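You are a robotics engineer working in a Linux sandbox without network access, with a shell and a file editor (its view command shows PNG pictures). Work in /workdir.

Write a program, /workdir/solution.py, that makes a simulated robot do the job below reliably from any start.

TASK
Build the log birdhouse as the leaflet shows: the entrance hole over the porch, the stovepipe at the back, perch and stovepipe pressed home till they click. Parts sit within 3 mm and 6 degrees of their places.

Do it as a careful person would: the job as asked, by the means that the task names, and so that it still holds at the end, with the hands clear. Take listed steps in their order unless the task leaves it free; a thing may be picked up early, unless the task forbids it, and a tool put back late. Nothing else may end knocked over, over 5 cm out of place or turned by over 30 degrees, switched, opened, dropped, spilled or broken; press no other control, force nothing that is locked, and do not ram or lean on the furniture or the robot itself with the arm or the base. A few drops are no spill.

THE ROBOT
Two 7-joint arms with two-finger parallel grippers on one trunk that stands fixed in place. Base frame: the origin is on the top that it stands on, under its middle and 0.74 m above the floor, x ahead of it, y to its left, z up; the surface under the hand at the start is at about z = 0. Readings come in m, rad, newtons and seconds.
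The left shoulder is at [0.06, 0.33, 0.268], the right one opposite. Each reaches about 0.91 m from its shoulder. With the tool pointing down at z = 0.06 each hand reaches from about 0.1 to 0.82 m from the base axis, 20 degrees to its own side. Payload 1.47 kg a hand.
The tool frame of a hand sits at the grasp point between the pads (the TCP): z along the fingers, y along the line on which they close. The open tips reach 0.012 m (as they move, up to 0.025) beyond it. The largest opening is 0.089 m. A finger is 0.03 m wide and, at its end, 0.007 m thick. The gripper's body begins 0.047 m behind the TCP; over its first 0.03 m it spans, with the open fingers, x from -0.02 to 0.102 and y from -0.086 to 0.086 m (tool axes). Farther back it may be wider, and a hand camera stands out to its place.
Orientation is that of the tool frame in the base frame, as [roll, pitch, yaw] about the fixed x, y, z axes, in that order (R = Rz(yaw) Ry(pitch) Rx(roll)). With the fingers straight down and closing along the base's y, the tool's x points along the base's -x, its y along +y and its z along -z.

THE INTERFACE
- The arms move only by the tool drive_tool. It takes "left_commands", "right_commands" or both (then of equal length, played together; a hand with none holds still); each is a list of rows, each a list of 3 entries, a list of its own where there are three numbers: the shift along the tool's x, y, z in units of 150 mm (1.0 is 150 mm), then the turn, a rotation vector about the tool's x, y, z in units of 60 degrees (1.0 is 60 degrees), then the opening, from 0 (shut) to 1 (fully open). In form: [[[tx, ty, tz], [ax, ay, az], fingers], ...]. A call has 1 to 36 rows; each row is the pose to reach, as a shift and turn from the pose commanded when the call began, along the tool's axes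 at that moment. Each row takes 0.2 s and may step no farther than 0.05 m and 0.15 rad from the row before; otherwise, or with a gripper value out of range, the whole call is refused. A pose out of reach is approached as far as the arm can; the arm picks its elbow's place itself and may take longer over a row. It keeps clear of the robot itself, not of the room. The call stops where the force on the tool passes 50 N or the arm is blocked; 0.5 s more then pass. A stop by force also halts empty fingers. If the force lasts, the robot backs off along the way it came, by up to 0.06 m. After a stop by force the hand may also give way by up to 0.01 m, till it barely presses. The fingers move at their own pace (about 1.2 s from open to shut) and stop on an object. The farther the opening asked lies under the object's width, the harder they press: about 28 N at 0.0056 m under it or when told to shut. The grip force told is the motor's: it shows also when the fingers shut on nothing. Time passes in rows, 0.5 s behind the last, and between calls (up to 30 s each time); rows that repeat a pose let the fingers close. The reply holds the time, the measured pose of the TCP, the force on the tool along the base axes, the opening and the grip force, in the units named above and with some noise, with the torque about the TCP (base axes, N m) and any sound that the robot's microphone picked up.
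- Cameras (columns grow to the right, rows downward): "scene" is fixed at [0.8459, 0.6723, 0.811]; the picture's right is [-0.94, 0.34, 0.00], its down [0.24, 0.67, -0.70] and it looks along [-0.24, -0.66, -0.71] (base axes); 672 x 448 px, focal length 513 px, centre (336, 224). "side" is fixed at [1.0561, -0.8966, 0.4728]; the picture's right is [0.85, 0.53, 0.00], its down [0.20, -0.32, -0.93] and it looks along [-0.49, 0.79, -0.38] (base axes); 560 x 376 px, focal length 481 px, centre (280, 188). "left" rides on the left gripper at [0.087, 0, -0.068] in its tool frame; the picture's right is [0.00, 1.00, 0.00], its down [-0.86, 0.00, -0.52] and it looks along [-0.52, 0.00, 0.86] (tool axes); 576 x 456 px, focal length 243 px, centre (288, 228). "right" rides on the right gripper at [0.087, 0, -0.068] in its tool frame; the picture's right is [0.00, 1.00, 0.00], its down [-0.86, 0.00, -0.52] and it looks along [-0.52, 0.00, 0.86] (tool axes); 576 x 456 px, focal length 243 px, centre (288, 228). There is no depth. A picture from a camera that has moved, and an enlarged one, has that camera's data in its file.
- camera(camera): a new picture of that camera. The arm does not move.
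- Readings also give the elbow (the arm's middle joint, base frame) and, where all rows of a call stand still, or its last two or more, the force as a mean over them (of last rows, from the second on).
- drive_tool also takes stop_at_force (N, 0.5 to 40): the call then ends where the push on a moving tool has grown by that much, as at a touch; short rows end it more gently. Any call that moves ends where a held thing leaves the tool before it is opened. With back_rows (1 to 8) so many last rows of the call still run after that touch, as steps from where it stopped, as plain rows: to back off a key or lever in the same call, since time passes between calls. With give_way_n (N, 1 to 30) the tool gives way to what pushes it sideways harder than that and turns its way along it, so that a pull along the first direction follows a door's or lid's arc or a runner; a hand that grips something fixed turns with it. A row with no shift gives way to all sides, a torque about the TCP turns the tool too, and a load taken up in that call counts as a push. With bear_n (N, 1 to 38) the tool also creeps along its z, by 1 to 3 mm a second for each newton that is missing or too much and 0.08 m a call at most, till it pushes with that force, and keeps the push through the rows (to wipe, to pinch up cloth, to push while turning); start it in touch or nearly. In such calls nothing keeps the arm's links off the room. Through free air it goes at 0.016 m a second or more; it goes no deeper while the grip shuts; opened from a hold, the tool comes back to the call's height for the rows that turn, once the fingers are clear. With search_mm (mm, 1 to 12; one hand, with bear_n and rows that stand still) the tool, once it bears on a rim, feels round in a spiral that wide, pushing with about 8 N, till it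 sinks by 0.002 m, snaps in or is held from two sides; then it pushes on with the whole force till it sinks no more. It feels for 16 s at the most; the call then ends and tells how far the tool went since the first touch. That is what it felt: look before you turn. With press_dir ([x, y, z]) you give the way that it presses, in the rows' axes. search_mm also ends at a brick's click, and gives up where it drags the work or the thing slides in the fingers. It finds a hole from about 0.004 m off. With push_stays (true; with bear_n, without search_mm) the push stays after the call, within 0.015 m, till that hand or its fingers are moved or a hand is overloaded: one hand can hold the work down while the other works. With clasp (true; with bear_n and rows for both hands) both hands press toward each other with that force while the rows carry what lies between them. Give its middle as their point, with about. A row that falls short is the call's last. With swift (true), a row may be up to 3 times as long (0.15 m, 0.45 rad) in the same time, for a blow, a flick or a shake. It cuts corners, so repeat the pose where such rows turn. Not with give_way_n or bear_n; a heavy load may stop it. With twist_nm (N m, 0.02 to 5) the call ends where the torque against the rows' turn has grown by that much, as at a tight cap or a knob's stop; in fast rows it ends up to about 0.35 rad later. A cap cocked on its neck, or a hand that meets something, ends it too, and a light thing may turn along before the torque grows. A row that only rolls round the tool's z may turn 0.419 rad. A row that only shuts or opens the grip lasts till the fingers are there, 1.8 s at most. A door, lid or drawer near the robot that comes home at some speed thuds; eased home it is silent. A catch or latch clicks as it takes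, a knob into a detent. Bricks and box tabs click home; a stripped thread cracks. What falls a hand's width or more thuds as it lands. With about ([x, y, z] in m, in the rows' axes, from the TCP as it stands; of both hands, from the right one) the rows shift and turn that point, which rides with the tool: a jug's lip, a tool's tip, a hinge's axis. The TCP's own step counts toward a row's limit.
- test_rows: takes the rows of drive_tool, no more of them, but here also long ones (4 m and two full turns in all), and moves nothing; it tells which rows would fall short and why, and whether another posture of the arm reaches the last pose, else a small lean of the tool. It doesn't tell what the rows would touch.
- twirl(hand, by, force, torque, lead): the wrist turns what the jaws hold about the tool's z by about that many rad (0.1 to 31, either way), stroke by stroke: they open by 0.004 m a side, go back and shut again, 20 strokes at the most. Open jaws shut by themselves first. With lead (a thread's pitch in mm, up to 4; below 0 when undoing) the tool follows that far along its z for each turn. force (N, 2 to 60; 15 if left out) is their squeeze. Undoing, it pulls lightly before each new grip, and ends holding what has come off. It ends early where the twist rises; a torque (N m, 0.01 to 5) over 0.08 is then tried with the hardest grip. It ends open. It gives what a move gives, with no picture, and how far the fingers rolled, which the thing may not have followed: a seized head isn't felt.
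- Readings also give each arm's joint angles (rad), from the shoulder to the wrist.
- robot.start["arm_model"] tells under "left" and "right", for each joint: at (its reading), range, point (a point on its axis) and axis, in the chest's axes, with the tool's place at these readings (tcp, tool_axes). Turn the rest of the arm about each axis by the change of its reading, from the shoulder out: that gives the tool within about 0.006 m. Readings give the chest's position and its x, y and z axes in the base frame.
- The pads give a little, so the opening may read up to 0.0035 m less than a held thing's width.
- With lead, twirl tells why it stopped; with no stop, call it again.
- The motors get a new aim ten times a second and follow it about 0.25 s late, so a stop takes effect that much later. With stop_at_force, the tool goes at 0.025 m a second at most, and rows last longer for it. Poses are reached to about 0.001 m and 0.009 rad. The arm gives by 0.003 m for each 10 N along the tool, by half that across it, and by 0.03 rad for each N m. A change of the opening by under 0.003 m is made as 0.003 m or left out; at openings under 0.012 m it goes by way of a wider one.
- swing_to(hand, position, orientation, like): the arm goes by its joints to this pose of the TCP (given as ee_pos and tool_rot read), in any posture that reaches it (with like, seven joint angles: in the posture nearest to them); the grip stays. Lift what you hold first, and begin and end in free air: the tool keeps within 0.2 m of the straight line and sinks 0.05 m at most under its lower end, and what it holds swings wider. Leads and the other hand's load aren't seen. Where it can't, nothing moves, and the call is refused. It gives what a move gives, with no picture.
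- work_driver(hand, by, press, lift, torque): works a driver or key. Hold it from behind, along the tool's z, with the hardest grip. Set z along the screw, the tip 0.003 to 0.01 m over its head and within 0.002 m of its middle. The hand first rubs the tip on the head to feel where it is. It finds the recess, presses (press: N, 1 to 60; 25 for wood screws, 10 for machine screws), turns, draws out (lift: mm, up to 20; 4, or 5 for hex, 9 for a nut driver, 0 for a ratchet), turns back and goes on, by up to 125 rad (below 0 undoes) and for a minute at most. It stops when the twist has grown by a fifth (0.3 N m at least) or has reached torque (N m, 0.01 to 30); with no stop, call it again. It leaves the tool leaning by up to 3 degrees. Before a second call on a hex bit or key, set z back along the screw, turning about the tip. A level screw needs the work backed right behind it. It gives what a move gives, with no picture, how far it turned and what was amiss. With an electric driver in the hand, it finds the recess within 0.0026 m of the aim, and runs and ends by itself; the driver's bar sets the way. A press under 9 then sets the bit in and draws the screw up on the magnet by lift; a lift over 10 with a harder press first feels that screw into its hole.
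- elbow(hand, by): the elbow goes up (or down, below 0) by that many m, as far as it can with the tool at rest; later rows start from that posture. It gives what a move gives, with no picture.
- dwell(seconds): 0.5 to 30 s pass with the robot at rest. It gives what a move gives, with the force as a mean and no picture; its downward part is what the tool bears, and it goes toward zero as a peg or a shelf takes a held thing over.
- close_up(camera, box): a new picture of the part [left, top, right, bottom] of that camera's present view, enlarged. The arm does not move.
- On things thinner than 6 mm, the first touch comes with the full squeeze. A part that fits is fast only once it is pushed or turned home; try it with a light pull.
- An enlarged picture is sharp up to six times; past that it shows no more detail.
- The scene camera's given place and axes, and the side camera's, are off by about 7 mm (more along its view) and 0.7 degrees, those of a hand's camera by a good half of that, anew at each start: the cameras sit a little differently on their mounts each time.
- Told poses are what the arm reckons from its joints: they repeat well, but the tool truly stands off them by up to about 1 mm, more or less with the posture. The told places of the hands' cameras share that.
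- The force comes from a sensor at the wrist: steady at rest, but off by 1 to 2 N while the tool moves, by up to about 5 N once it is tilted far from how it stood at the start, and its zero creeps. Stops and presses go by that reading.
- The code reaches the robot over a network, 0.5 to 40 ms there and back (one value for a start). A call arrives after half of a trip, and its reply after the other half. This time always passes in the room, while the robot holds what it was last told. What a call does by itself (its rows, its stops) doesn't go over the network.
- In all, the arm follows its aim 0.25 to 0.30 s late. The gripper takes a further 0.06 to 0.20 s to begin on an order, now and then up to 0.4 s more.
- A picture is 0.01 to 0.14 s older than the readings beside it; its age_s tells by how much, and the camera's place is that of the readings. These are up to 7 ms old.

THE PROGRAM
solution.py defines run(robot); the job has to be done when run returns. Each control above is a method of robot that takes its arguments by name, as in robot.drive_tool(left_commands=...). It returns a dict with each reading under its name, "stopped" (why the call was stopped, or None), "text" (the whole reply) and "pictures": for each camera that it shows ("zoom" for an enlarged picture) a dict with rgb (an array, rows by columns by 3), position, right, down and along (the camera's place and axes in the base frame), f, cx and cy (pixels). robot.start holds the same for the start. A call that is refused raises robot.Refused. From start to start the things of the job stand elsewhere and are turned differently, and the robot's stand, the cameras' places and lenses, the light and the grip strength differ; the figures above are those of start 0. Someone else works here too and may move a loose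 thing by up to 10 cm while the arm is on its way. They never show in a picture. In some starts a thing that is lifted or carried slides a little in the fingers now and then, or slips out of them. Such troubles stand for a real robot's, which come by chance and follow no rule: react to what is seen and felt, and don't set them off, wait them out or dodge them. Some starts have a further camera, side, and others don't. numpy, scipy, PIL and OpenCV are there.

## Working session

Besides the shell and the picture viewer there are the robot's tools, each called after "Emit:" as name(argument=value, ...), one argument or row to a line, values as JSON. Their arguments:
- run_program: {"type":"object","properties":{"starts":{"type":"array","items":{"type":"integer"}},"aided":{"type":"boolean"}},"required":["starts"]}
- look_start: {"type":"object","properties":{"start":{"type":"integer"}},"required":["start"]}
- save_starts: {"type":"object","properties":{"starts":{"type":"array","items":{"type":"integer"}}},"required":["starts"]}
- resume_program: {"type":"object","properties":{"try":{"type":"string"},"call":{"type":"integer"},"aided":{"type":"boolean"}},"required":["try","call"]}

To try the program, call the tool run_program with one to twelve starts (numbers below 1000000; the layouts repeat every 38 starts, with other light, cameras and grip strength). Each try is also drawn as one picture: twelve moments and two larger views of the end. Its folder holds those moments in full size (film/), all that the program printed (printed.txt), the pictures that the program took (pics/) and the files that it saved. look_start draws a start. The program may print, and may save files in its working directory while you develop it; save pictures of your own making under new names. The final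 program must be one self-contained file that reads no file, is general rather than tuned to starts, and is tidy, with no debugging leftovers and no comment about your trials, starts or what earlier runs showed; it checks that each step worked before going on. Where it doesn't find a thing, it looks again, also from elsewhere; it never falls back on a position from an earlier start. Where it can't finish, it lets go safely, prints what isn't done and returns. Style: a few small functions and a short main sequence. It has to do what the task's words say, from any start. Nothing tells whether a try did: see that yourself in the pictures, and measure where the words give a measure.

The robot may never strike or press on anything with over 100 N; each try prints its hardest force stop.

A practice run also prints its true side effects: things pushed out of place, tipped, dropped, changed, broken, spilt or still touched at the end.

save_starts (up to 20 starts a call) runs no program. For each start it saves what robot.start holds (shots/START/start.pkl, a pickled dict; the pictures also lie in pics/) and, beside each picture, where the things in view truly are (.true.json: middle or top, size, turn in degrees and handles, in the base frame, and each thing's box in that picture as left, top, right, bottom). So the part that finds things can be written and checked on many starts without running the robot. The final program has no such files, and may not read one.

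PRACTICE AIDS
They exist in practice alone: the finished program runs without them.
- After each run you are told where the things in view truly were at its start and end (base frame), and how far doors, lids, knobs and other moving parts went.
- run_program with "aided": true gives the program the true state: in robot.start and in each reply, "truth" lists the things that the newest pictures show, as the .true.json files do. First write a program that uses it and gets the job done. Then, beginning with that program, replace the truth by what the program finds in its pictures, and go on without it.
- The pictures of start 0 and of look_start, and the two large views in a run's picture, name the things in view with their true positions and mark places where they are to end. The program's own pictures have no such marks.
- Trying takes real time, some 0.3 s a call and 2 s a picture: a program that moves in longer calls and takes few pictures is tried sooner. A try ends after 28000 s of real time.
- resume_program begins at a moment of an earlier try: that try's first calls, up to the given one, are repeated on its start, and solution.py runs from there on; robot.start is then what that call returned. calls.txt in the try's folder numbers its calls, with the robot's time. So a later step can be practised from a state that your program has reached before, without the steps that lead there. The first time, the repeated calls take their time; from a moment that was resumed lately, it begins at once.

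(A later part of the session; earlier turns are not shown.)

View /workdir/v/b5.png

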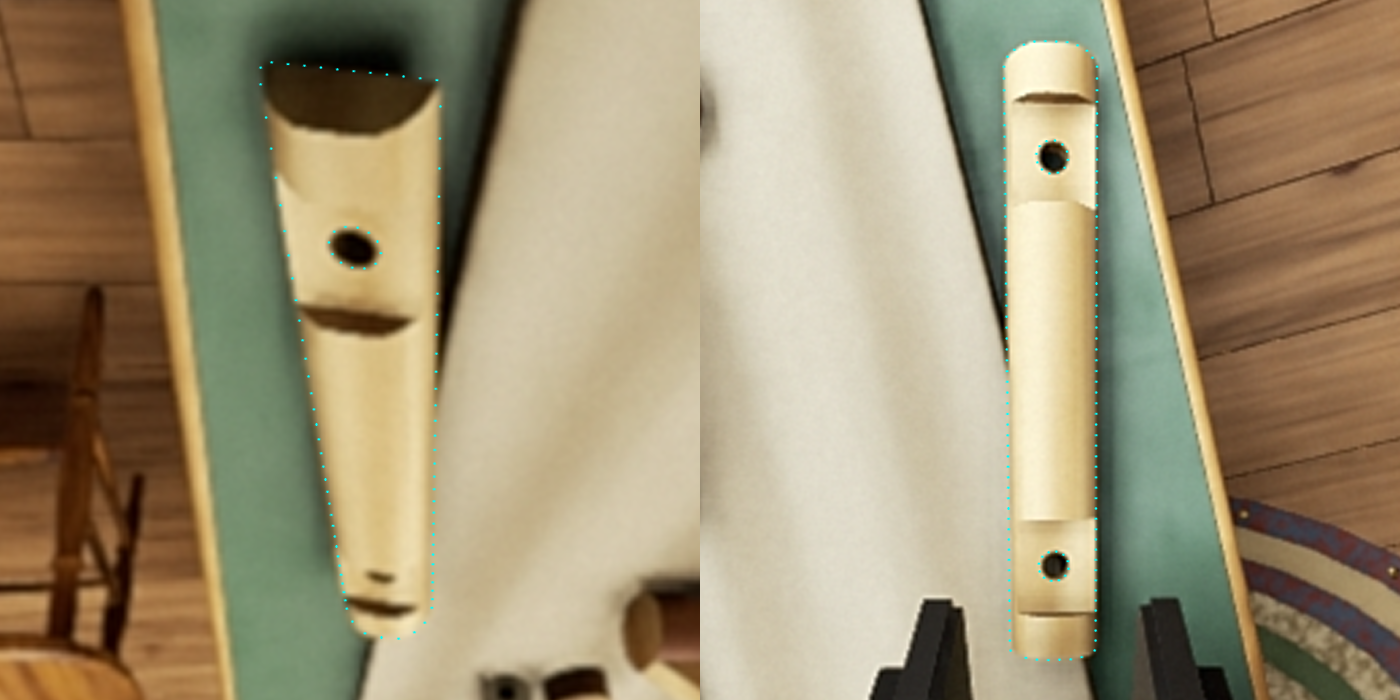

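```bash
cd /workdir; ls; wc -l src/*.py; ls runs | tail -12
```

```text
build.py
cl.py
colstat.py
core0.py
crop.py
dev
dv.py
ed.py
kin.py
lg.sh
lib0.py
lib1.py
m3.py
m_base.py
m_grip.py
m_parts.py
m_parts2.py
montage.py
mount0.pkl
pics
runs
shapefit.py
shots
sol.py
solution.py
src
start0
t_b.py
t_b2.py
t_c.py
t_col.py
t_f.py
t_g.py
t_h.py
t_ik.py
t_ik2.py
t_k.py
t_l.py
t_p.py
t_q.py
t_s.py
t_v.py
tools.py
v
  195 src/a_geom.py
  188 src/b_view.py
   91 src/b_zsearch.py
   64 src/b_zzfind.py
  201 src/c_arm.py
  231 src/d_plan.py
  225 src/e_bench.py
  389 src/f_build.py
 1584 total
035_start5
035_start7
035_start8
036_start7
037_start7
038_start0
038_start12
038_start18
038_start5
038_start6
038_start9
039_start0
```

```bash
cd /workdir; cat src/a_geom.py src/b_view.py
```

```text
"""Builds the log birdhouse with two arms, guided by the cameras on their hands.

Lengths are in mm and angles in degrees (joint angles in rad); poses are 4 x 4 matrices.
"""
import functools
import itertools
from collections import Counter

import cv2
import numpy as np
from numpy.linalg import inv, norm
from scipy.ndimage import maximum_filter1d
from scipy.optimize import linprog
from scipy.spatial import ConvexHull
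from scipy.spatial.transform import Rotation


class Trouble(Exception):
    """A step did not go as it should have."""


# ---------------------------------------------------------------- poses

def frame(position=(0, 0, 0), rotation=np.eye(3)):
    pose = np.eye(4)
    pose[:3, :3], pose[:3, 3] = rotation, position
    return pose


def shift(x=0, y=0, z=0):
    return frame((x, y, z))


def twist(six):
    """The pose made of three shifts and a rotation vector."""
    return frame(six[:3], Rotation.from_rotvec(six[3:], degrees=True).as_matrix())


def untwist(pose):
    return np.r_[pose[:3, 3], Rotation.from_matrix(pose[:3, :3]).as_rotvec(degrees=True)]


def turn(axis, angle):
    return twist(np.eye(6)[3 + 'xyz'.index(axis)] * angle)


def carry(pose, points):
    """The points in the outer frame; the pose may be a stack of poses."""
    return points @ np.swapaxes(pose[..., :3, :3], -1, -2) + pose[..., None, :3, 3]


def heading(pose):
    return np.degrees(np.arctan2(pose[1, 0], pose[0, 0]))


def apart(first, second):
    """Distance and angle between two poses."""
    step = untwist(inv(first) @ second)
    return norm(step[:3]), norm(step[3:])


def between(stops, count):
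    """The poses on straight lines through the stops, in so many steps from each to the next."""
    return np.array([start @ twist(untwist(inv(start) @ end) * k / count)
                     for start, end in zip(stops, stops[1:]) for k in range(count)] + [stops[-1]])


def ramp(value, low, high):
    return np.clip((value - low) / (high - low), 0, 1)


DOWN = turn('x', 180)


# ---------------------------------------------------------------- shapes
# A shape is a list of convex solids, each given by its corners and its colour.

CIRCLE = np.linspace(0, 2 * np.pi, 36, endpoint=False)


def lathe(*profile):
    """A solid round the x axis, from pairs of x and radius."""
    return np.array([(x, r * np.cos(a), r * np.sin(a)) for x, r in profile for a in CIRCLE])


def post(x, y, *profile):
    """A solid round an upright axis, from pairs of z and radius."""
    return lathe(*profile)[:, [1, 2, 0]] + (x, y, 0)


def box(xs, ys, zs):
    return np.array(list(itertools.product(xs, ys, zs)), float)


def bar(xs, section):
    """A solid along x, from the y and z of its section's corners."""
    return np.array([(x, y, z) for x in xs for y, z in section], float)


def billet(xs, low, high):
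    """A length of round log, sawn flat at two heights."""
    z = np.clip(11 * np.sin(CIRCLE), low, high)
    return bar(xs, np.c_[np.sign(np.cos(CIRCLE)) * np.sqrt(121 - z * z), z])


def notched(colour, low, mouths):
    floor = max(low, -5.25)
    return ([(billet((-70, 70), floor, 5.25), colour)]
            + [(billet(xs, low, 10.5), colour) for xs in ((-70, -59.7), (-36.3, 36.3), (59.7, 70))]
            + [(post(x, 0, (z, 3.7)), 'hole') for x in (-PIN, PIN) for z in mouths])


def fingertip(gap):
    """How far the fingertips reach beyond the TCP."""
    return np.sqrt(55 ** 2 - (gap / 2 - 9) ** 2) - 30.1


def pads(gap):
    tip = fingertip(gap)
    arc = [(11 + 4 * np.sin(a), tip - 4 + 4 * np.cos(a)) for a in CIRCLE[:10:3]] + [(15, tip - 39)]
    return [(np.array([(s * x, side * y, z) for x, z in arc for s in (-1, 1) for y in (gap / 2, gap / 2 + 6.5)]),
             'black') for side in (-1, 1)]


def hand(gap):
    tip, y = fingertip(gap), gap / 2
    knuckle = (52 + 0.41 * gap, -36 - 0.35 * gap)
    finger = [bar((-11, 11), [(y + 2, tip - 10), (y + 13, tip - 10), (y + 32, tip - 58), (y + 2, tip - 58)]),
              bar((-15, 15), [(y + 1, tip - 39), (y + 17, tip - 39), (27, -60), (12, -60)]),
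              bar((-8, 8), [(y + 20, tip - 50), knuckle, (50, -85), (y + 20, -60)])]
    body = [np.r_[box((-20, 28), (-50, 50), [-47]), box((-38, 38), (-48, 48), [-150])],
            box((-45, 45), (-45, 45), (-290, -150)), box((-57, -30), (-20, 20), (-122, -84)),
            np.r_[box((76, 106), (-12, 12), (-96, -64)), box([38], (-6, 6), (-126, -112))]]
    return pads(gap) + [(solid, 'black') for solid in finger + [f * (1, -1, 1) for f in finger] + body]


PIN, PORCH, PEG, RIDGE = 48, 100, -55, 89
BACK = 40
SHAPES = {
    'base': [(post(PORCH, 0, (0, 4.1)), 'hole')]
            + [(post(x, y, (0, 2.7), (78, 2.7), (81, 1.8)), 'bark') for x in (-PIN, PIN) for y in (-PIN, PIN)],
    'leaflet': [(bar((0, -1.5), [(-210, 0), (210, 0), (-210, 297), (210, 297)]) @ turn('y', 28)[:3, :3], 'paper')],
    'sill': notched('pale', 0, (5.25, -0.01)),
    'log': notched('bark', -10.5, (5.25,)),
    'gable': [(billet((-70, 70), -10.5, 9.8), 'bark'),
              (bar((-5.05, 5.05), [(-70, 9.6), (0, 67.2), (70, 9.6)])[:, [1, 0, 2]], 'plank'),
              (box((-0.05, 0.05), (-3.5, 3.5), (67.1, 67.2)), 'tip')],
    'roof': [(bar((-78, 78), [(s * 83.2, 3.4), (s * 79.8, -0.7), (0, 69.6), (0, 76.5)]), 'green') for s in (-1, 1)]
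            + [(bar((-81.8, 81.8), [(s * y, z) for s in (-1, 1) for y, z in ((8, 68.5), (8, 86), (5, RIDGE))]), 'bark'),
               (post(PEG, 0, (RIDGE, 3.2), (RIDGE + 8, 2.6)), 'tip')],
    'perch': [(lathe((-9.7, 3), (-7.3, 4), (0, 4)), 'bark'), (lathe((0, 7.9), (6, 7.1)), 'bark'),
              (lathe((0, 7.1), (62, 7.1)), 'bark'), (lathe((61.5, 7.5), (65, 11), (69.3, 11), (70.8, 8.7)), 'bark')],
    'stovepipe': [(lathe((0, 8), (9, 8)), 'steel'), (lathe((9, 7.5), (27.6, 7.5)), 'steel'),
                  (lathe((27.6, 11.6), (28.7, 11.6), (36.2, 0.4)), 'steel')],
}
JIG = [(box((-99.5, 239.5), (-450, 450), [-11]), 'board'), (box((-83, 133), (-88, 88), [0]), 'board'),
       (post(170.5, 189, (0, 11)), 'board')]
# The other ways in which a part may lie, reckoned from how it stands.
ROLLED = {'log': [turn('x', angle) for angle in (30, 60, 90, -60, -30)], 'sill': [shift(z=10.5) @ turn('x', 180)],
          'gable': [turn('z', yaw) @ turn('x', angle) for yaw in (0, 180) for angle in (20, 40, 60, 80, 95)]}


def skin(solids, spacing):
    """Points spread over the surfaces of convex solids."""
    points = []
    for corners in solids:
        for a, b, c in corners[ConvexHull(corners).simplices]:
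            a, b, c = min((a, b, c), (b, c, a), (c, a, b), key=lambda ends: norm(ends[1] - ends[2]))
            u, v = np.meshgrid(*(np.linspace(0, 1, int(norm(side) / spacing) + 2) for side in (b - a, c - b)))
            points.append(a + u.reshape(-1, 1) * (b - a + v.reshape(-1, 1) * (c - b)))
    points = np.concatenate(points)
    return points[np.unique(np.rint(points / (0.8 * spacing)), axis=0, return_index=True)[1]].astype(np.float32)


@functools.cache
def part_skin(kind, spacing):
    return skin([corners for corners, colour in SHAPES[kind] if colour != 'hole'], spacing)


@functools.cache
def hand_skin(shut, opening):
    """The room that a hand needs to open and to draw back."""
    swept = [np.r_[a, b, b - (0, 0, BACK)] for (a, _), (b, _) in zip(hand(shut), hand(opening))]
    tips = [np.r_[a, b] for (a, _), (b, _) in zip(pads(shut), pads(opening))]
    return np.concatenate(tips + [skin(swept[:4] + swept[5:6], 4), skin(swept[4:5] + swept[6:], 9)]).astype(np.float32)


class Part:
    def __init__(self, kind, pose):
        self.kind, self.pose, self.shape = kind, pose, SHAPES[kind]
        self.placed = False

    @property
    def overturned(self):
        return self.kind in ('sill', 'gable') and self.pose[2, 2] < 0.5


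# ---------------------------------------------------------------- fitting shapes to pictures

LENS = np.array([[0, -0.8557, -0.5174, 86.6], [1, 0, 0, 0], [0, -0.5174, 0.8557, -66.4], [0, 0, 0, 1]])


class View:
    """A picture from a hand's camera, with the pose that the tool had."""

    def __init__(self, picture, arm):
        axes = Rotation.from_matrix(np.transpose([picture[k] for k in ('right', 'down', 'along')]))
        self.told = frame(np.multiply(picture['position'], 1000), axes.as_matrix()) @ inv(LENS)
        self.arm, self.gap = arm, arm.gap
        self.rgb = picture['rgb'].astype(np.float32)
        self.size = np.array(self.rgb.shape[1::-1])
        self.focus, self.centre = picture['f'], np.array([picture['cx'], picture['cy']]) - 0.5
        self.cover([])

    @property
    def tool(self):
        return shift(*self.arm.offset) @ self.told

    @property
    def camera(self):
        return self.tool @ self.arm.lens

    def project(self, points, camera=None):
        seen = carry(inv(self.camera if camera is None else camera), points)
        return seen[..., :2] / np.maximum(seen[..., 2:], 5) * self.focus + self.centre

    def cover(self, parts):
        """Notes for each pixel how near the fingers or one of the given parts stand in front of it."""
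        self.nearest = np.full(self.size[::-1], 1e4, np.float32)
        solids = [carry(part.pose, corners) for part in parts for corners, _ in part.shape]
        solids = [(norm(s.mean(0) - self.camera[:3, 3]), s) for s in solids]
        solids += [(0, carry(self.tool, corners)) for corners, _ in hand(self.gap)[:9]]
        for distance, corners in sorted(solids, key=lambda s: -s[0]):
            rim = cv2.convexHull(self.project(corners).clip(-3e4, 3e4).astype(np.int32))
            cv2.fillConvexPoly(self.nearest, rim, distance)
        self.nearest = cv2.erode(self.nearest, np.ones((5, 5)))

    def shows(self, points, slack=12):
        return pixels(self.nearest, self.project(points)) > norm(points - self.camera[:3, 3], axis=-1) - slack


def pixels(image, places):
    """The image's values at these places, and zero outside it."""
    places = places.astype(np.float32)
    values = cv2.remap(image, np.atleast_2d(places[..., 0]), np.atleast_2d(places[..., 1]), cv2.INTER_LINEAR)
    return values.reshape(places.shape[:-1] + image.shape[2:])


def facing(rim, eye):
    """How squarely a hole in a shape's upper or lower side faces the eye."""
    return np.copysign(1, rim[0, 2]) * (eye[2] - rim[0, 2]) / norm(eye - rim[0])


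def outline(view, shape, pose, step=4):
    """For each solid: its colour, points on its visible outline, their pixels and the outward normals there."""
    eye = carry(inv(pose), view.camera[None, :3, 3])[0]
    rims, found = [], []
    for corners, colour in shape:
        if colour == 'hole' and facing(corners, eye) < 0.6:
            continue
        places = view.project(carry(pose, corners))
        order = cv2.convexHull(places.astype(np.float32), returnPoints=False).ravel()
        order = np.r_[order, order[0]]
        sides = np.diff(places[order], axis=0)
        lengths = norm(sides, axis=1) + 1e-9
        normals = sides[:, ::-1] * (1, -1) / lengths[:, None]
        rims.append((colour, corners[order], lengths, normals, (places[order[1:]] * normals).sum(1)))
    for index, (colour, corners, lengths, normals, _) in enumerate(rims):
        ends = np.r_[0, np.cumsum(lengths)]
        stations = np.linspace(0, ends[-1], int(np.clip(ends[-1] / step, 12, 250)), endpoint=False) + 1e-3
        points = np.transpose([np.interp(stations, ends, corners[:, k]) for k in range(3)])
        places = view.project(carry(pose, points))
        outward = normals[np.minimum(np.searchsorted(ends, stations), len(normals)) - 1]
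        keep = ((places > 5) & (places < view.size - 6)).all(1)
        if colour != 'black':
            keep &= view.shows(carry(pose, points))
        for other, (its_colour, _, _, its_normals, bounds) in enumerate(rims):
            if other > index or (other < index and its_colour == colour):
                margin = 0.7 if other > index else -0.1
                keep &= ((places + outward * margin) @ its_normals.T - bounds).max(1) > (0 if other > index else 0.1)
        if keep.any():
            found.append((colour, points[keep], places[keep], outward[keep]))
    return found


# How a colour stands out from what lies behind it, as weights on the logarithms of red, green and blue.
CONTRAST = {'bark': (1, -1, 0), 'hole': (0, -0.3, 0), 'black': (0, -0.3, 0), 'pale': (0.5, 0.15, -0.5)}


def edges(view, colour, places, normals, reach):
    """How far along each normal the likeliest edge lies, and how strong it is."""
    steps = np.arange(-reach - 1.25, reach + 1.3, 0.5)
    rgb = pixels(view.rgb, places[:, None] + normals[:, None] * steps[:, None])
    drop = np.log(rgb[:, :-3] + 20) - np.log(rgb[:, 3:] + 20)
    strength = norm(rgb[:, :-3] - rgb[:, 3:], axis=2)
    likely = norm(drop, axis=2)
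    if colour in CONTRAST:
        likely = np.minimum(likely, 0.25 * likely + 4 * np.maximum(drop @ CONTRAST[colour], 0))
    offsets = (steps[3:] + steps[:-3]) / 2
    peaks = (strength[:, 1:-1] >= strength[:, :-2]) & (strength[:, 1:-1] >= strength[:, 2:])
    merit = likely[:, 1:-1] * peaks * np.exp(-0.5 * (offsets[1:-1] / reach) ** 2)
    rows, best = np.arange(len(places)), merit.argmax(1) + 1
    before, peak, after = (strength[rows, best + k] for k in (-1, 0, 1))
    fine = np.clip((after - before) / (4 * np.maximum(2 * peak - before - after, 1e-3)), -0.25, 0.25)
    return offsets[best] + fine, likely[rows, best] * peaks[rows, best - 1]


def matches(view, shape, pose, reach):
    """Outline points, the edge pixels found for them, their normals and weights; None if nothing is in view."""
    found = []
    for colour, points, places, normals in outline(view, shape, pose):
        offset, strength = edges(view, colour, places, normals, reach)
        found.append((points, places + normals * offset[:, None], normals, ramp(strength, 0.06, 0.25)))
    return [np.concatenate(column) for column in zip(*found)] or None


def settle(scene, spread, reaches):
    """Finds the parameters, near zero by their spread, for which the outlines lie on the pictures' edges.

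    scene(parameters) lists the outlines as (view, camera pose, shape, pose).
    """
    spread = np.array(spread, float)
    values = np.zeros(len(spread))
    for reach in reaches:
        found = [matches(view, shape, view.camera @ inv(camera) @ pose, reach)
                 for view, camera, shape, pose in scene(values)]
        if not any(found):
            break
        weights = np.concatenate([match[3] for match in found if match])

        def misses(trial):
            return np.concatenate([((view.project(carry(pose, match[0]), camera) - match[1]) * match[2]).sum(1)
                                   for (view, camera, _, pose), match in zip(scene(trial), found) if match])

        miss = misses(values)
        slopes = np.transpose([misses(values + step) - miss for step in np.eye(len(values)) * 0.01]) / 0.01
        change = np.zeros(len(values))
        for scale in (1, 0.5, 0.3, 0.2):
            trust = weights / (1 + ((miss + slopes @ change) / (scale * reach)) ** 2) / reach ** 2
            change = -np.linalg.solve(slopes.T * trust @ slopes + np.diag(spread ** -2),
                                      slopes.T * trust @ miss + values / spread ** 2)
        values = values + change
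    return values


def align(shape, pose, views, spread, reaches=(6, 4, 3, 2, 1.5), axes=np.eye(4)):
    """The pose near the given one that the views show; the spread is along and about these axes of the shape."""
    def moved(six):
        return pose @ axes @ twist(six) @ inv(axes)

    return moved(settle(lambda six: [(v, v.camera, shape, moved(six)) for v in views], spread, reaches))


def marks(shape, pose, views, colours=None):
    """For points on the shape's visible outline (of these colours), how surely each lies on an edge."""
    return np.concatenate([np.zeros(0)] + [
        ramp(strength, 0.05, 0.15) * (np.abs(offset) < 1.1)
        for view in views for colour, _, places, normals in outline(view, shape, pose) if colour in (colours or [colour])
        for offset, strength in [edges(view, colour, places, normals, 2)]])


def support(shape, pose, views):
    """The share of the shape's visible outline that lies on edges."""
    found = marks(shape, pose, views)
    return found.sum() / max(len(found), 40)


def dark_holes(shape, pose, views):
    """How many times the views show a dark spot where the shape has a hole."""
    count = 0
    for view, rim in itertools.product(views, [rim for rim, colour in shape if colour == 'hole']):
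        middle, eye = rim.mean(0), carry(inv(pose), view.camera[None, :3, 3])[0]
        if view.shows(carry(pose, middle[None]))[0] and facing(rim, eye) > 0.3:
            inner, outer = (pixels(view.rgb, view.project(carry(pose, middle + k * (rim - middle))))[:, 0] + 20
                            for k in (0.5, 1.6))
            count += ramp(np.percentile(outer, 30) / np.percentile(inner, 80), 1.15, 1.8)
    return count


def evidence(shape, pose, views):
    """How much speaks for this pose rather than against it; small features count double."""
    found = np.r_[marks(shape, pose, views), marks(shape, pose, views, ['hole', 'tip'])]
    return (found - 0.5).sum() + 15 * dark_holes(shape, pose, views)
```

```bash
cd /workdir; cat src/b_zsearch.py src/b_zzfind.py src/c_arm.py
```

```text
# ---------------------------------------------------------------- searching pictures for parts

def hues(rgb):
    """Redness, yellowness and brightness."""
    red, green, blue = np.moveaxis(np.log(rgb + 12), -1, 0)
    return np.stack([red - green, green - blue, green], -1)


def level(xs, ys, z):
    return np.stack(np.broadcast_arrays(xs[:, None], ys[None], float(z)), -1)


def board_colour(views):
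    """The commonest hues in the middle of the table."""
    middle = level(np.arange(380, 700, 5), np.arange(-400, 400, 5), 10)
    return np.median(np.concatenate([hues(pixels(v.rgb, v.project(middle)))[v.shows(middle)] for v in views]), 0)


@functools.lru_cache(24)
def tints(view):
    """How well each pixel fits each material, judged against the colour of the board."""
    red, yellow, light = np.moveaxis(hues(view.rgb) - view.arm.board_colour.astype(np.float32), -1, 0)
    bark, green = ramp(red, 0.06, 0.18), ramp(-red, 0.14, 0.24)
    return {'bark': bark, 'green': green, 'dark': ramp(-light, 0.5, 1.0),
            'plank': ramp(yellow - red, 0.03, 0.14) * (1 - green),
            'pale': ramp(light + yellow, -0.1, 0.5) * (1 - bark) * (1 - green),
            'spot': ramp(cv2.morphologyEx(light, cv2.MORPH_BLACKHAT, np.ones((11, 11))), 0.2, 0.6),
            'steel': ramp(-yellow - 0.25 * light, 0.1, 0.22) * ramp(red, 0.08, 0.02) * (1 - green)}


# Patches on and beside each part, mirrored in y: material, height over the table, weight, range of x, range of y.
PATCHES = {
    'base': [('bark', z, 0.15, (x - 3, x + 3), (45, 51)) for x in (-PIN, PIN) for z in (25, 45)]
            + [('dark', 20, 0.6, (97, 103), (0, 3)), ('bark', 20, -1, (70, 120), (8, 70)),
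               ('bark', 20, -1, (-35, 35), (0, 70)), ('green', 20, -1, (-70, 120), (0, 70))],
    'leaflet': [('green', 0, -0.5, (-12, -2), (0, 208)), ('green', 0, 0.5, (2, 12), (0, 208)),
                ('green', 0, -0.3, (-40, -2), (185, 208)), ('green', 0, 0.3, (-40, 0), (214, 240))],
    'roof': [('bark', 94, 0.6, (-80, 80), (0, 6)), ('green', 50, 0.4, (-74, 74), (28, 50)),
             ('bark', 94, -0.5, (-100, 100), (18, 30)), ('bark', 94, -0.15, (90, 100), (0, 6)),
             ('bark', 94, -0.15, (-100, -90), (0, 6))],
    'gable': [('plank', 40, 0.4, (-54, 54), (0, 4)), ('plank', 70, 0.4, (-18, 18), (0, 4)),
              ('bark', 18, 0.4, (-68, 68), (6, 11)), ('plank', 70, -0.3, (30, 70), (0, 4)),
              ('plank', 70, -0.3, (-70, -30), (0, 4)), ('bark', 18, -0.25, (75, 83), (0, 8)),
              ('bark', 18, -0.25, (-83, -75), (0, 8))],
    'fallen gable': [('bark', 20, 0.5, (-8, 8), (0, 68)), ('plank', 20, 0.5, (14, 28), (16, 44)),
                     ('plank', 18, 0.3, (44, 56), (0, 10)), ('plank', 18, -0.4, (46, 66), (38, 66)),
                     ('bark', 20, -0.3, (14, 28), (16, 44)), ('bark', 20, -0.3, (-19, -14), (0, 68))],
    'log': [('spot', 20, 0.25, (x - 2, x + 2), (0, 2)) for x in (-PIN, PIN)] + [('bark', 17, 1, (-68, 68), (0, 8)), ('bark', 17, -0.5, (-68, 68), (14, 19)),
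            ('bark', 17, -0.3, (75, 83), (0, 8)), ('bark', 17, -0.3, (-83, -75), (0, 8))],
    'sill': [('spot', 14, 0.25, (x - 2, x + 2), (0, 2)) for x in (-PIN, PIN)] + [('pale', 14, 1.4, (-68, 68), (0, 8)), ('pale', 10, -0.8, (-68, 68), (13, 17)),
             ('pale', 12, -0.3, (73, 80), (0, 8)), ('pale', 12, -0.3, (-80, -73), (0, 8))],
    'perch': [('bark', 18, 0.8, (-4, 68), (0, 5)), ('bark', 19, 0.2, (63, 70), (6, 10)),
              ('bark', 18, -0.6, (-10, 55), (10, 14)), ('bark', 18, -0.15, (74, 80), (0, 8)),
              ('bark', 18, -0.15, (-20, -13), (0, 6))],
    'stovepipe': [('steel', 17, 1.2, (1, 31), (0, 6)), ('steel', 17, -0.6, (-10, 42), (14, 22)),
                  ('steel', 17, -0.4, (-14, -5), (0, 10)), ('steel', 17, -0.4, (40, 49), (0, 10))],
}
RESTING = {'base': 20, 'leaflet': 0, 'roof': 9, 'gable': 19.5, 'fallen gable': 20, 'log': 18, 'sill': 9, 'perch': 16, 'stovepipe': 16}
YAWS = {'base': range(0, 360, 4), 'leaflet': range(-40, 41, 2), 'roof': range(0, 180, 5), 'gable': range(0, 180, 5), 'fallen gable': range(0, 360, 5),
        'log': range(0, 180, 5), 'sill': range(0, 180, 5), 'perch': range(0, 360, 10), 'stovepipe': range(0, 360, 15)}
TABLE = ((280, 750), (-570, 545))


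def spots(kind, views, area):
    """The poses on the table, likeliest first, at which the views show the part's colours."""
    reach = max(abs(v) for patch in PATCHES[kind] for v in patch[3] + patch[4]) + 40
    xs, ys = (np.arange(low - reach, high + reach, 2.0) for low, high in area)
    maps = {}
    for z in {patch[1] for patch in PATCHES[kind]}:
        cells = level(xs, ys, z)
        looks = [(v, v.project(cells), v.shows(cells, 0) * norm(cells - v.camera[:3, 3], axis=-1) ** -4) for v in views]
        for tint in {patch[0] for patch in PATCHES[kind] if patch[1] == z}:
            total = sum(pixels(tints(v)[tint], places) * weight for v, places, weight in looks)
            maps[tint, z] = np.float32(total / (sum(weight for _, _, weight in looks) + 1e-12))
    best, best_yaw = np.full((len(xs), len(ys)), -9.0), np.zeros((len(xs), len(ys)))
    half = int(reach / 2)
    for yaw in YAWS[kind]:
        stencils = {key: np.zeros((2 * half + 1, 2 * half + 1), np.float32) for key in maps}
        for tint, z, weight, along, across in PATCHES[kind]:
            patch = level(np.arange(*along) + 0.5, np.arange(*across) + 0.5, 0).reshape(-1, 3)
            cells = np.rint(carry(turn('z', yaw), np.r_[patch, patch * (1, -1, 1)]) / 2).astype(int) + half
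            np.add.at(stencils[tint, z], (cells[:, 0], cells[:, 1]), weight / len(cells))
        score = sum(cv2.filter2D(maps[key], -1, stencils[key], borderType=cv2.BORDER_CONSTANT) for key in maps)
        best_yaw[score > best] = yaw
        best = np.maximum(best, score)
    peaks = (best == cv2.dilate(best, np.ones((11, 11)))) & (best > 0.15)
    rows, columns = np.nonzero(peaks[half:-half, half:-half])
    found = sorted(zip(rows + half, columns + half), key=lambda cell: -best[cell])
    return [(best[i, j], shift(xs[i], ys[j], RESTING[kind]) @ turn('z', best_yaw[i, j])) for i, j in found]


# How far each part may be from its first guess, along and about its own axes, and the ways that it may lie.
SPREAD = {'base': (6, 6, 4, 0.7, 0.7, 3), 'leaflet': (4, 4, 0.1, 0.1, 0.1, 3), 'roof': (6, 6, 5, 3, 3, 5),
          'gable': (5, 5, 4, 2, 2, 5), 'log': (5, 5, 5, 15, 3, 5), 'sill': (5, 5, 4, 10, 3, 5),
          'perch': (5, 5, 4, 0.01, 3, 8), 'stovepipe': (5, 5, 4, 0.01, 5, 15)}
LIES = {'base': [shift(z=z) for z in range(-21, 22, 7)],
        'log': [turn('x', roll) for roll in (0, 45, 90, -45)], 'roof': [np.eye(4), turn('z', 180)],
        'gable': [shift(y=y) for y in (-5, 0, 5)], 'perch': [turn('y', -2.7)],
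        'stovepipe': [shift(16) @ turn('z', yaw) @ turn('y', -7.4) @ shift(-16) for yaw in (0, 180)],
        'fallen gable': [shift(y=y) @ turn('z', 90) @ turn('x', roll) for roll in (95, 65) for y in (0, 12, -12)]}
NUDGES = [shift(), shift(7), shift(-7), turn('z', 7), turn('z', -7), shift(y=5), shift(y=-5)]


def fit(look, guess, views):
    """The part's pose near the guess that agrees best with the views."""
    kind = look.split()[-1]
    poses = [align(SHAPES[kind], guess @ lie, views, SPREAD[kind]) for lie in LIES.get(look, [np.eye(4)])]
    return max(poses, key=lambda pose: evidence(SHAPES[kind], pose, views))


def footprint(part):
    return cv2.convexHull(np.float32(carry(part.pose, np.concatenate([corners for corners, _ in part.shape]))[:, :2]))


def overlaps(part, others):
    own = footprint(part)
    return any(cv2.intersectConvexConvex(own, its)[0] > 0.35 * min(cv2.contourArea(own), cv2.contourArea(its))
               for its in map(footprint, others))


def best_views(views, point, count=4):
    """The nearest views that show the point."""
    showing = [view for view in views if view.shows(point[None], 30)[0]]
    return sorted(showing, key=lambda view: norm(view.camera[:3, 3] - point))[:count]


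def overlooks(view, point):
    return view.camera[2, 3] - point[2] > 0.68 * norm(view.camera[:3, 3] - point)


def search(kinds, views, known, area=TABLE, hints=()):
    """Parts of the listed kinds, other than the known ones, as far as the views show them; hints are tried too."""
    for view in views:
        view.cover(known)
    trials, found, kinds = [], [], list(kinds)
    for look, kind in [(look, look.split()[-1]) for look in PATCHES if look.split()[-1] in kinds]:
        hinted = [(0.7, shift(*part.pose[:2, 3], RESTING[look]) @ turn('z', heading(part.pose)))
                  for part in hints if part.kind == look]
        fresh = ((likeness, guess) for likeness, guess in hinted + spots(look, views, area)
                 if any(overlooks(view, guess[:3, 3]) for view in best_views(views, guess[:3, 3]))
                 and not overlaps(Part(kind, guess @ LIES.get(look, [np.eye(4)])[0]), known))
        for rank, (likeness, guess) in enumerate(itertools.islice(fresh, kinds.count(kind) + 14)):
            near = best_views(views, guess[:3, 3])
            for nudge in NUDGES if rank < kinds.count(kind) + len(hinted) + 2 else NUDGES[:1]:
                pose = fit(look, guess @ nudge, near)
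                trials.append((likeness, support(SHAPES[kind], pose, near), Part(kind, pose)))
                if trials[-1][1] > 0.7:
                    break
    for _, agreement, part in sorted(trials, key=lambda trial: -trial[0] - trial[1]):
        if part.kind in kinds and agreement > 0.55 and not overlaps(part, known + found):
            found.append(part)
            kinds.remove(part.kind)
    return found


# ---------------------------------------------------------------- the arms

class Arm:
    def __init__(self, robot, name):
        self.robot, self.name, self.side = robot, name, 1 if name == 'left' else -1
        model, chest = robot.start['arm_model'][name], np.multiply(robot.start['chest position'], 1000)
        self.rest, self.axes = np.array(model['at']), np.array(model['axis'])
        self.axes /= norm(self.axes, axis=1)[:, None]
        self.pivots = np.multiply(model['point'], 1000) + chest
        self.rest_tool = frame(np.multiply(model['tcp'], 1000) + chest, np.transpose(model['tool_axes']))
        self.limits = np.transpose(model['range'])
        self.lens, self.offset, self.board_colour = LENS, np.zeros(3), None
        self.leaflet_top = np.array([(140, -275, 262), (140, 275, 262)])
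        self.parking = shift(380, self.side * 440, 270) @ turn('z', self.side * 90) @ DOWN
        self.clicked, self.skew = False, np.zeros(3)
        self.read(robot.start)
        self.aim, self.opening = self.tool, self.gap

    def shift_by(self, offset):
        """Corrects where the arm reckons that it is."""
        self.offset, self.aim, self.tool = self.offset + offset, shift(*offset) @ self.aim, shift(*offset) @ self.tool

    def read(self, reply):
        def reading(key):
            return np.array(reply[f'{self.name}_{key}'])
        rotation = Rotation.from_euler('xyz', reading('tool_rot')).as_matrix()
        self.tool = frame(reading('ee_pos') * 1000 + self.offset + self.skew, rotation)
        self.joints, self.gap, self.force = reading('joint angles'), reading('finger_gap') * 1000, reading('force')
        self.reply, self.clicked = reply, self.clicked or 'snap' in str(reply.get('heard'))

    def chain(self, joints):
        """For rows of joint angles: the tool's pose, and the place and direction of each joint's axis."""
        pose, pivots, axes = np.tile(np.eye(4), (len(joints), 1, 1)), [], []
        for angles, pivot, axis in zip((joints - self.rest).T, self.pivots, self.axes):
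            pivots.append(carry(pose, pivot[None])[:, 0])
            axes.append(pose[:, :3, :3] @ axis)
            step = np.tile(np.eye(4), (len(joints), 1, 1))
            step[:, :3, :3] = Rotation.from_rotvec(angles[:, None] * axis).as_matrix()
            step[:, :3, 3] = pivot - step[:, :3, :3] @ pivot
            pose = pose @ step
        return pose @ self.rest_tool, np.stack(pivots, 1), np.stack(axes, 1)

    def solve(self, poses, joints):
        """Joint angles for the poses, found from these on with the upper arm's roll kept, and whether they serve."""
        for _ in range(14):
            tool, pivots, axes = self.chain(joints)
            error = np.c_[(poses[:, :3, 3] - tool[:, :3, 3]) / 300,
                          Rotation.from_matrix(poses[:, :3, :3] @ tool[:, :3, :3].transpose(0, 2, 1)).as_rotvec()]
            rates = np.concatenate([np.cross(axes, tool[:, None, :3, 3] - pivots) / 300, axes], 2)
            rates[:, 2] = 0
            step = np.linalg.solve(rates @ rates.transpose(0, 2, 1) + 0.002 * np.eye(7), rates @ error[..., None])
            joints = joints + step[..., 0].clip(-0.5, 0.5)
        return joints, norm(error, axis=1) < 0.01

    def postures(self, poses):
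        """Elbow-up joint angles for each pose, and how strained they are (infinitely, where it is out of reach).

        To the arm's own side, the upper arm rolls so that the shoulder's housing stays turned away from the leaflet.
        """
        wrist = carry(poses, np.array([[0, 0, -247]]))[:, 0] - self.pivots[1]
        inward = -self.side * np.arctan2(wrist[:, 1], wrist[:, 0])
        joints = np.tile([0, 0.2, 0, 1.7, 0, 1.25, 0], (len(poses), 1))
        joints[:, 2] = np.clip(inward - 0.5, -0.9, 0)
        joints[:, 0] = inward - joints[:, 2]
        left_over = poses[:, :3, :3].transpose(0, 2, 1) @ self.chain(joints)[0][:, :3, :3]
        joints[:, 6] = -np.arctan2(left_over[:, 1, 0] - left_over[:, 0, 1], left_over[:, 0, 0] + left_over[:, 1, 1])
        joints[:, 6] *= np.sign(self.axes[6] @ self.rest_tool[:3, 2])
        joints, fine = self.solve(poses, joints)
        joints[:, 6] = (joints[:, 6] + np.pi) % (2 * np.pi) - np.pi
        _, pivots, axes = self.chain(joints)
        room, height = self.room(axes), pivots[:, 4, 2]
        fine &= ((joints > self.limits[0] + 0.15) & (joints < self.limits[1] - 0.15)).all(1) & (room > 0.97)
        fine &= (joints[:, 3] > 0.65) & (joints[:, 5] > 0.3) & (np.abs(joints[:, 4]) < 2.2)
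        fine &= (self.side * poses[:, 1, 3] > -170) & (height > 150)
        strain = (ramp(joints[:, 1], 0.7, 1.2) + ramp(joints[:, 5], 0.7, 0.3) + 0.1 * np.abs(joints[:, 6])
                  + ramp(height, 200, 150) + np.interp(joints[:, 3], (0.65, 0.8, 0.9, 1), (10, 3, 0.7, 0))
                  + np.interp(room, (0.97, 1.05, 1.12, 1.3), (24, 10, 1, 0)))
        return joints, np.where(fine, strain, np.inf)

    def room(self, axes):
        """How far the leaflet's top edge is from the upper arm, in units of the arm's own half thickness."""
        edge = np.linspace(*self.leaflet_top, 40) - self.pivots[1]
        upward = axes[:, 2] * np.sign(axes[:, 2, 2:])
        beside, along, below = (axis @ edge.T for axis in (axes[:, 1], upward, np.cross(axes[:, 1], upward)))
        return np.cbrt(np.abs(beside / np.interp(along, (100, 230), (135, 60))) ** 3
                       + (np.hypot(below, along.clip(None, 0)) / 68) ** 3).min(1)

    def drive(self, poses, opening=None, **options):
        """Plays the poses as rows. Returns whether the robot stopped before their end."""
        self.opening = self.opening if opening is None else opening
        fingers = float(np.clip((self.opening - 0.5) / 88.5, 0, 1))
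        for first in range(0, len(poses), 20):
            steps = [untwist(inv(self.aim) @ pose) for pose in poses[first:first + 20]]
            rows = [[(step[:3] / 150).tolist(), (step[3:] / 60).tolist(), fingers] for step in steps]
            self.read(self.robot.drive_tool(**{self.name + '_commands': rows}, **options))
            self.aim = poses[first:first + 20][-1]
            if self.reply['stopped'] or 'out of reach' in self.reply['text']:
                self.aim = self.tool
                return True
        return False

    def rows(self, goal, step=45):
        """Poses on the straight line to the goal."""
        distance, angle = apart(self.aim, goal)
        return list(between([self.aim, goal], int(max(distance / step, angle / 7.5)) + 1)[1:])

    def move(self, poses, opening=None, rest=0):
        """Goes through free air, then rests for some rows."""
        if self.drive(poses + poses[-1:] * rest, opening):
            raise Trouble(f'the {self.name} arm was stopped ({self.reply["stopped"] or "out of reach"})')

    def slide(self, goal, opening=None, rest=0):
        self.move(self.rows(goal), opening, rest)

    def feel(self, goal, force=5, step=15):
        """Goes toward the goal till it touches something. Returns how far short of the goal that was."""
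        stopped = self.drive(self.rows(goal, step), stop_at_force=force)
        if 'left the tool' in str(self.reply['stopped']):
            raise Trouble('the part slipped out of the fingers')
        return stopped * norm(goal[:3, 3] - self.tool[:3, 3])

    def press(self, force):
        """Bears down on what the hand touches, giving way sideways so that the push stays straight."""
        self.bear([self.aim] * 5, force, give_way_n=1)

    def jiggle(self, radius):
        """Bears down lightly while circling."""
        circle = [shift(radius * np.cos(angle), radius * np.sin(angle)) @ self.aim for angle in CIRCLE[::4]]
        self.bear(circle + [self.aim] * 2, 5 + self.force[2].clip(-3, 3))

    def bear(self, poses, force, **options):
        self.drive(poses, bear_n=force, press_dir=(-self.aim[2, :3]).tolist(), **options)
        self.aim = self.tool

    def grip(self, opening):
        self.drive([self.aim], opening)

    def route(self, goal, points, skyline, stride):
        """Poses by which to swing to the goal, lifted so that the points clear the skyline, and their joint angles.

        A swing may also go straight from stop to stop, so that way has to be clear too and not to stretch the elbow.
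        """
        end = self.postures(goal[None])[0][0]
        fewest = int(max(norm(goal[:2, 3] - self.aim[:2, 3]) / 330, np.abs(end - self.joints)[:6].max() / 1.5)) + 1
        joints = np.linspace(self.joints, end, 16 * fewest + 1)
        poses, steps = self.chain(joints)[0], np.arange(len(joints))
        poses[0], poses[-1] = self.aim, goal
        stops = poses[::stride]
        swept = carry(np.stack([poses, between(stops, stride)]), points)
        needed = np.interp(steps, steps[::stride], stops[:, 2, 3]) + (skyline[cells_of(swept)] - swept[..., 2]).max((0, 2))
        stops[:, 2, 3] = np.maximum(stops[:, 2, 3], maximum_filter1d(needed, 2 * stride + 1)[::stride])
        joints, reached = self.solve(between(stops, stride), joints)
        least = np.clip(np.interp(steps, steps[::stride], joints[::stride, 3]) - 0.1, 0.5, 1)
        return (stops, joints[::stride]) if reached[1:].all() and (joints[1:, 3] > least[1:]).all() else None

    def swing(self, goal, like):
        """Goes to the goal by the joints, into a posture like the given one. Returns whether there was a way."""
        try:
            self.read(self.robot.swing_to(hand=self.name, like=like.tolist(),
                                          position=((goal[:3, 3] - self.offset - self.skew) / 1000).tolist(),
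                                          orientation=Rotation.from_matrix(goal[:3, :3]).as_euler('xyz').tolist()))
        except self.robot.Refused:
            return False
        self.aim = self.tool if self.reply['stopped'] else goal
        if self.reply['stopped']:
            raise Trouble(f'the {self.name} arm was stopped ({self.reply["stopped"]})')
        return True

    def cross(self, goal, points, skyline):
        """Swings over the skyline to the goal or to right above it, in shorter swings where long ones won't do."""
        for stride in (16, 8, 4, 2):
            route = self.route(goal, points, skyline, stride)
            if route:
                stops, joints = route
                if stops[0, 2, 3] > self.aim[2, 3] + 1:
                    self.slide(stops[0])
                if all(self.swing(stop, like) for stop, like in zip(stops[1:], joints[1:])):
                    return
        raise Trouble(f'the {self.name} arm cannot reach that far')

    def picture(self):
        view = View(self.robot.camera(camera=self.name)['pictures'][self.name], self)
        self.skew = self.skew + view.tool[:3, 3] - self.tool[:3, 3]
        self.aim = self.tool = view.tool
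        return view

    def close_up(self, view, points):
        """An enlarged picture of the part of the view that holds the points."""
        places = view.project(points)
        half = view.size * np.clip(((np.ptp(places, axis=0) + 30) / view.size).max(), 0.25, 1) / 2
        middle = np.clip((places.min(0) + places.max(0)) / 2, half, view.size - half)
        corners = np.r_[middle - half, middle + half].astype(int).tolist()
        return View(self.robot.close_up(camera=self.name, box=corners)['pictures']['zoom'], self)


def viewpoint(target, distance, azimuth, elevation):
    """The tool's pose that puts its camera at this distance and bearing from the target."""
    sight = turn('y', -22) @ shift(z=-distance)
    return shift(*target) @ turn('z', azimuth) @ turn('y', 90 - elevation) @ DOWN @ turn('y', 22) @ sight @ turn('y', 22) @ shift(*-LENS[:3, 3])
```

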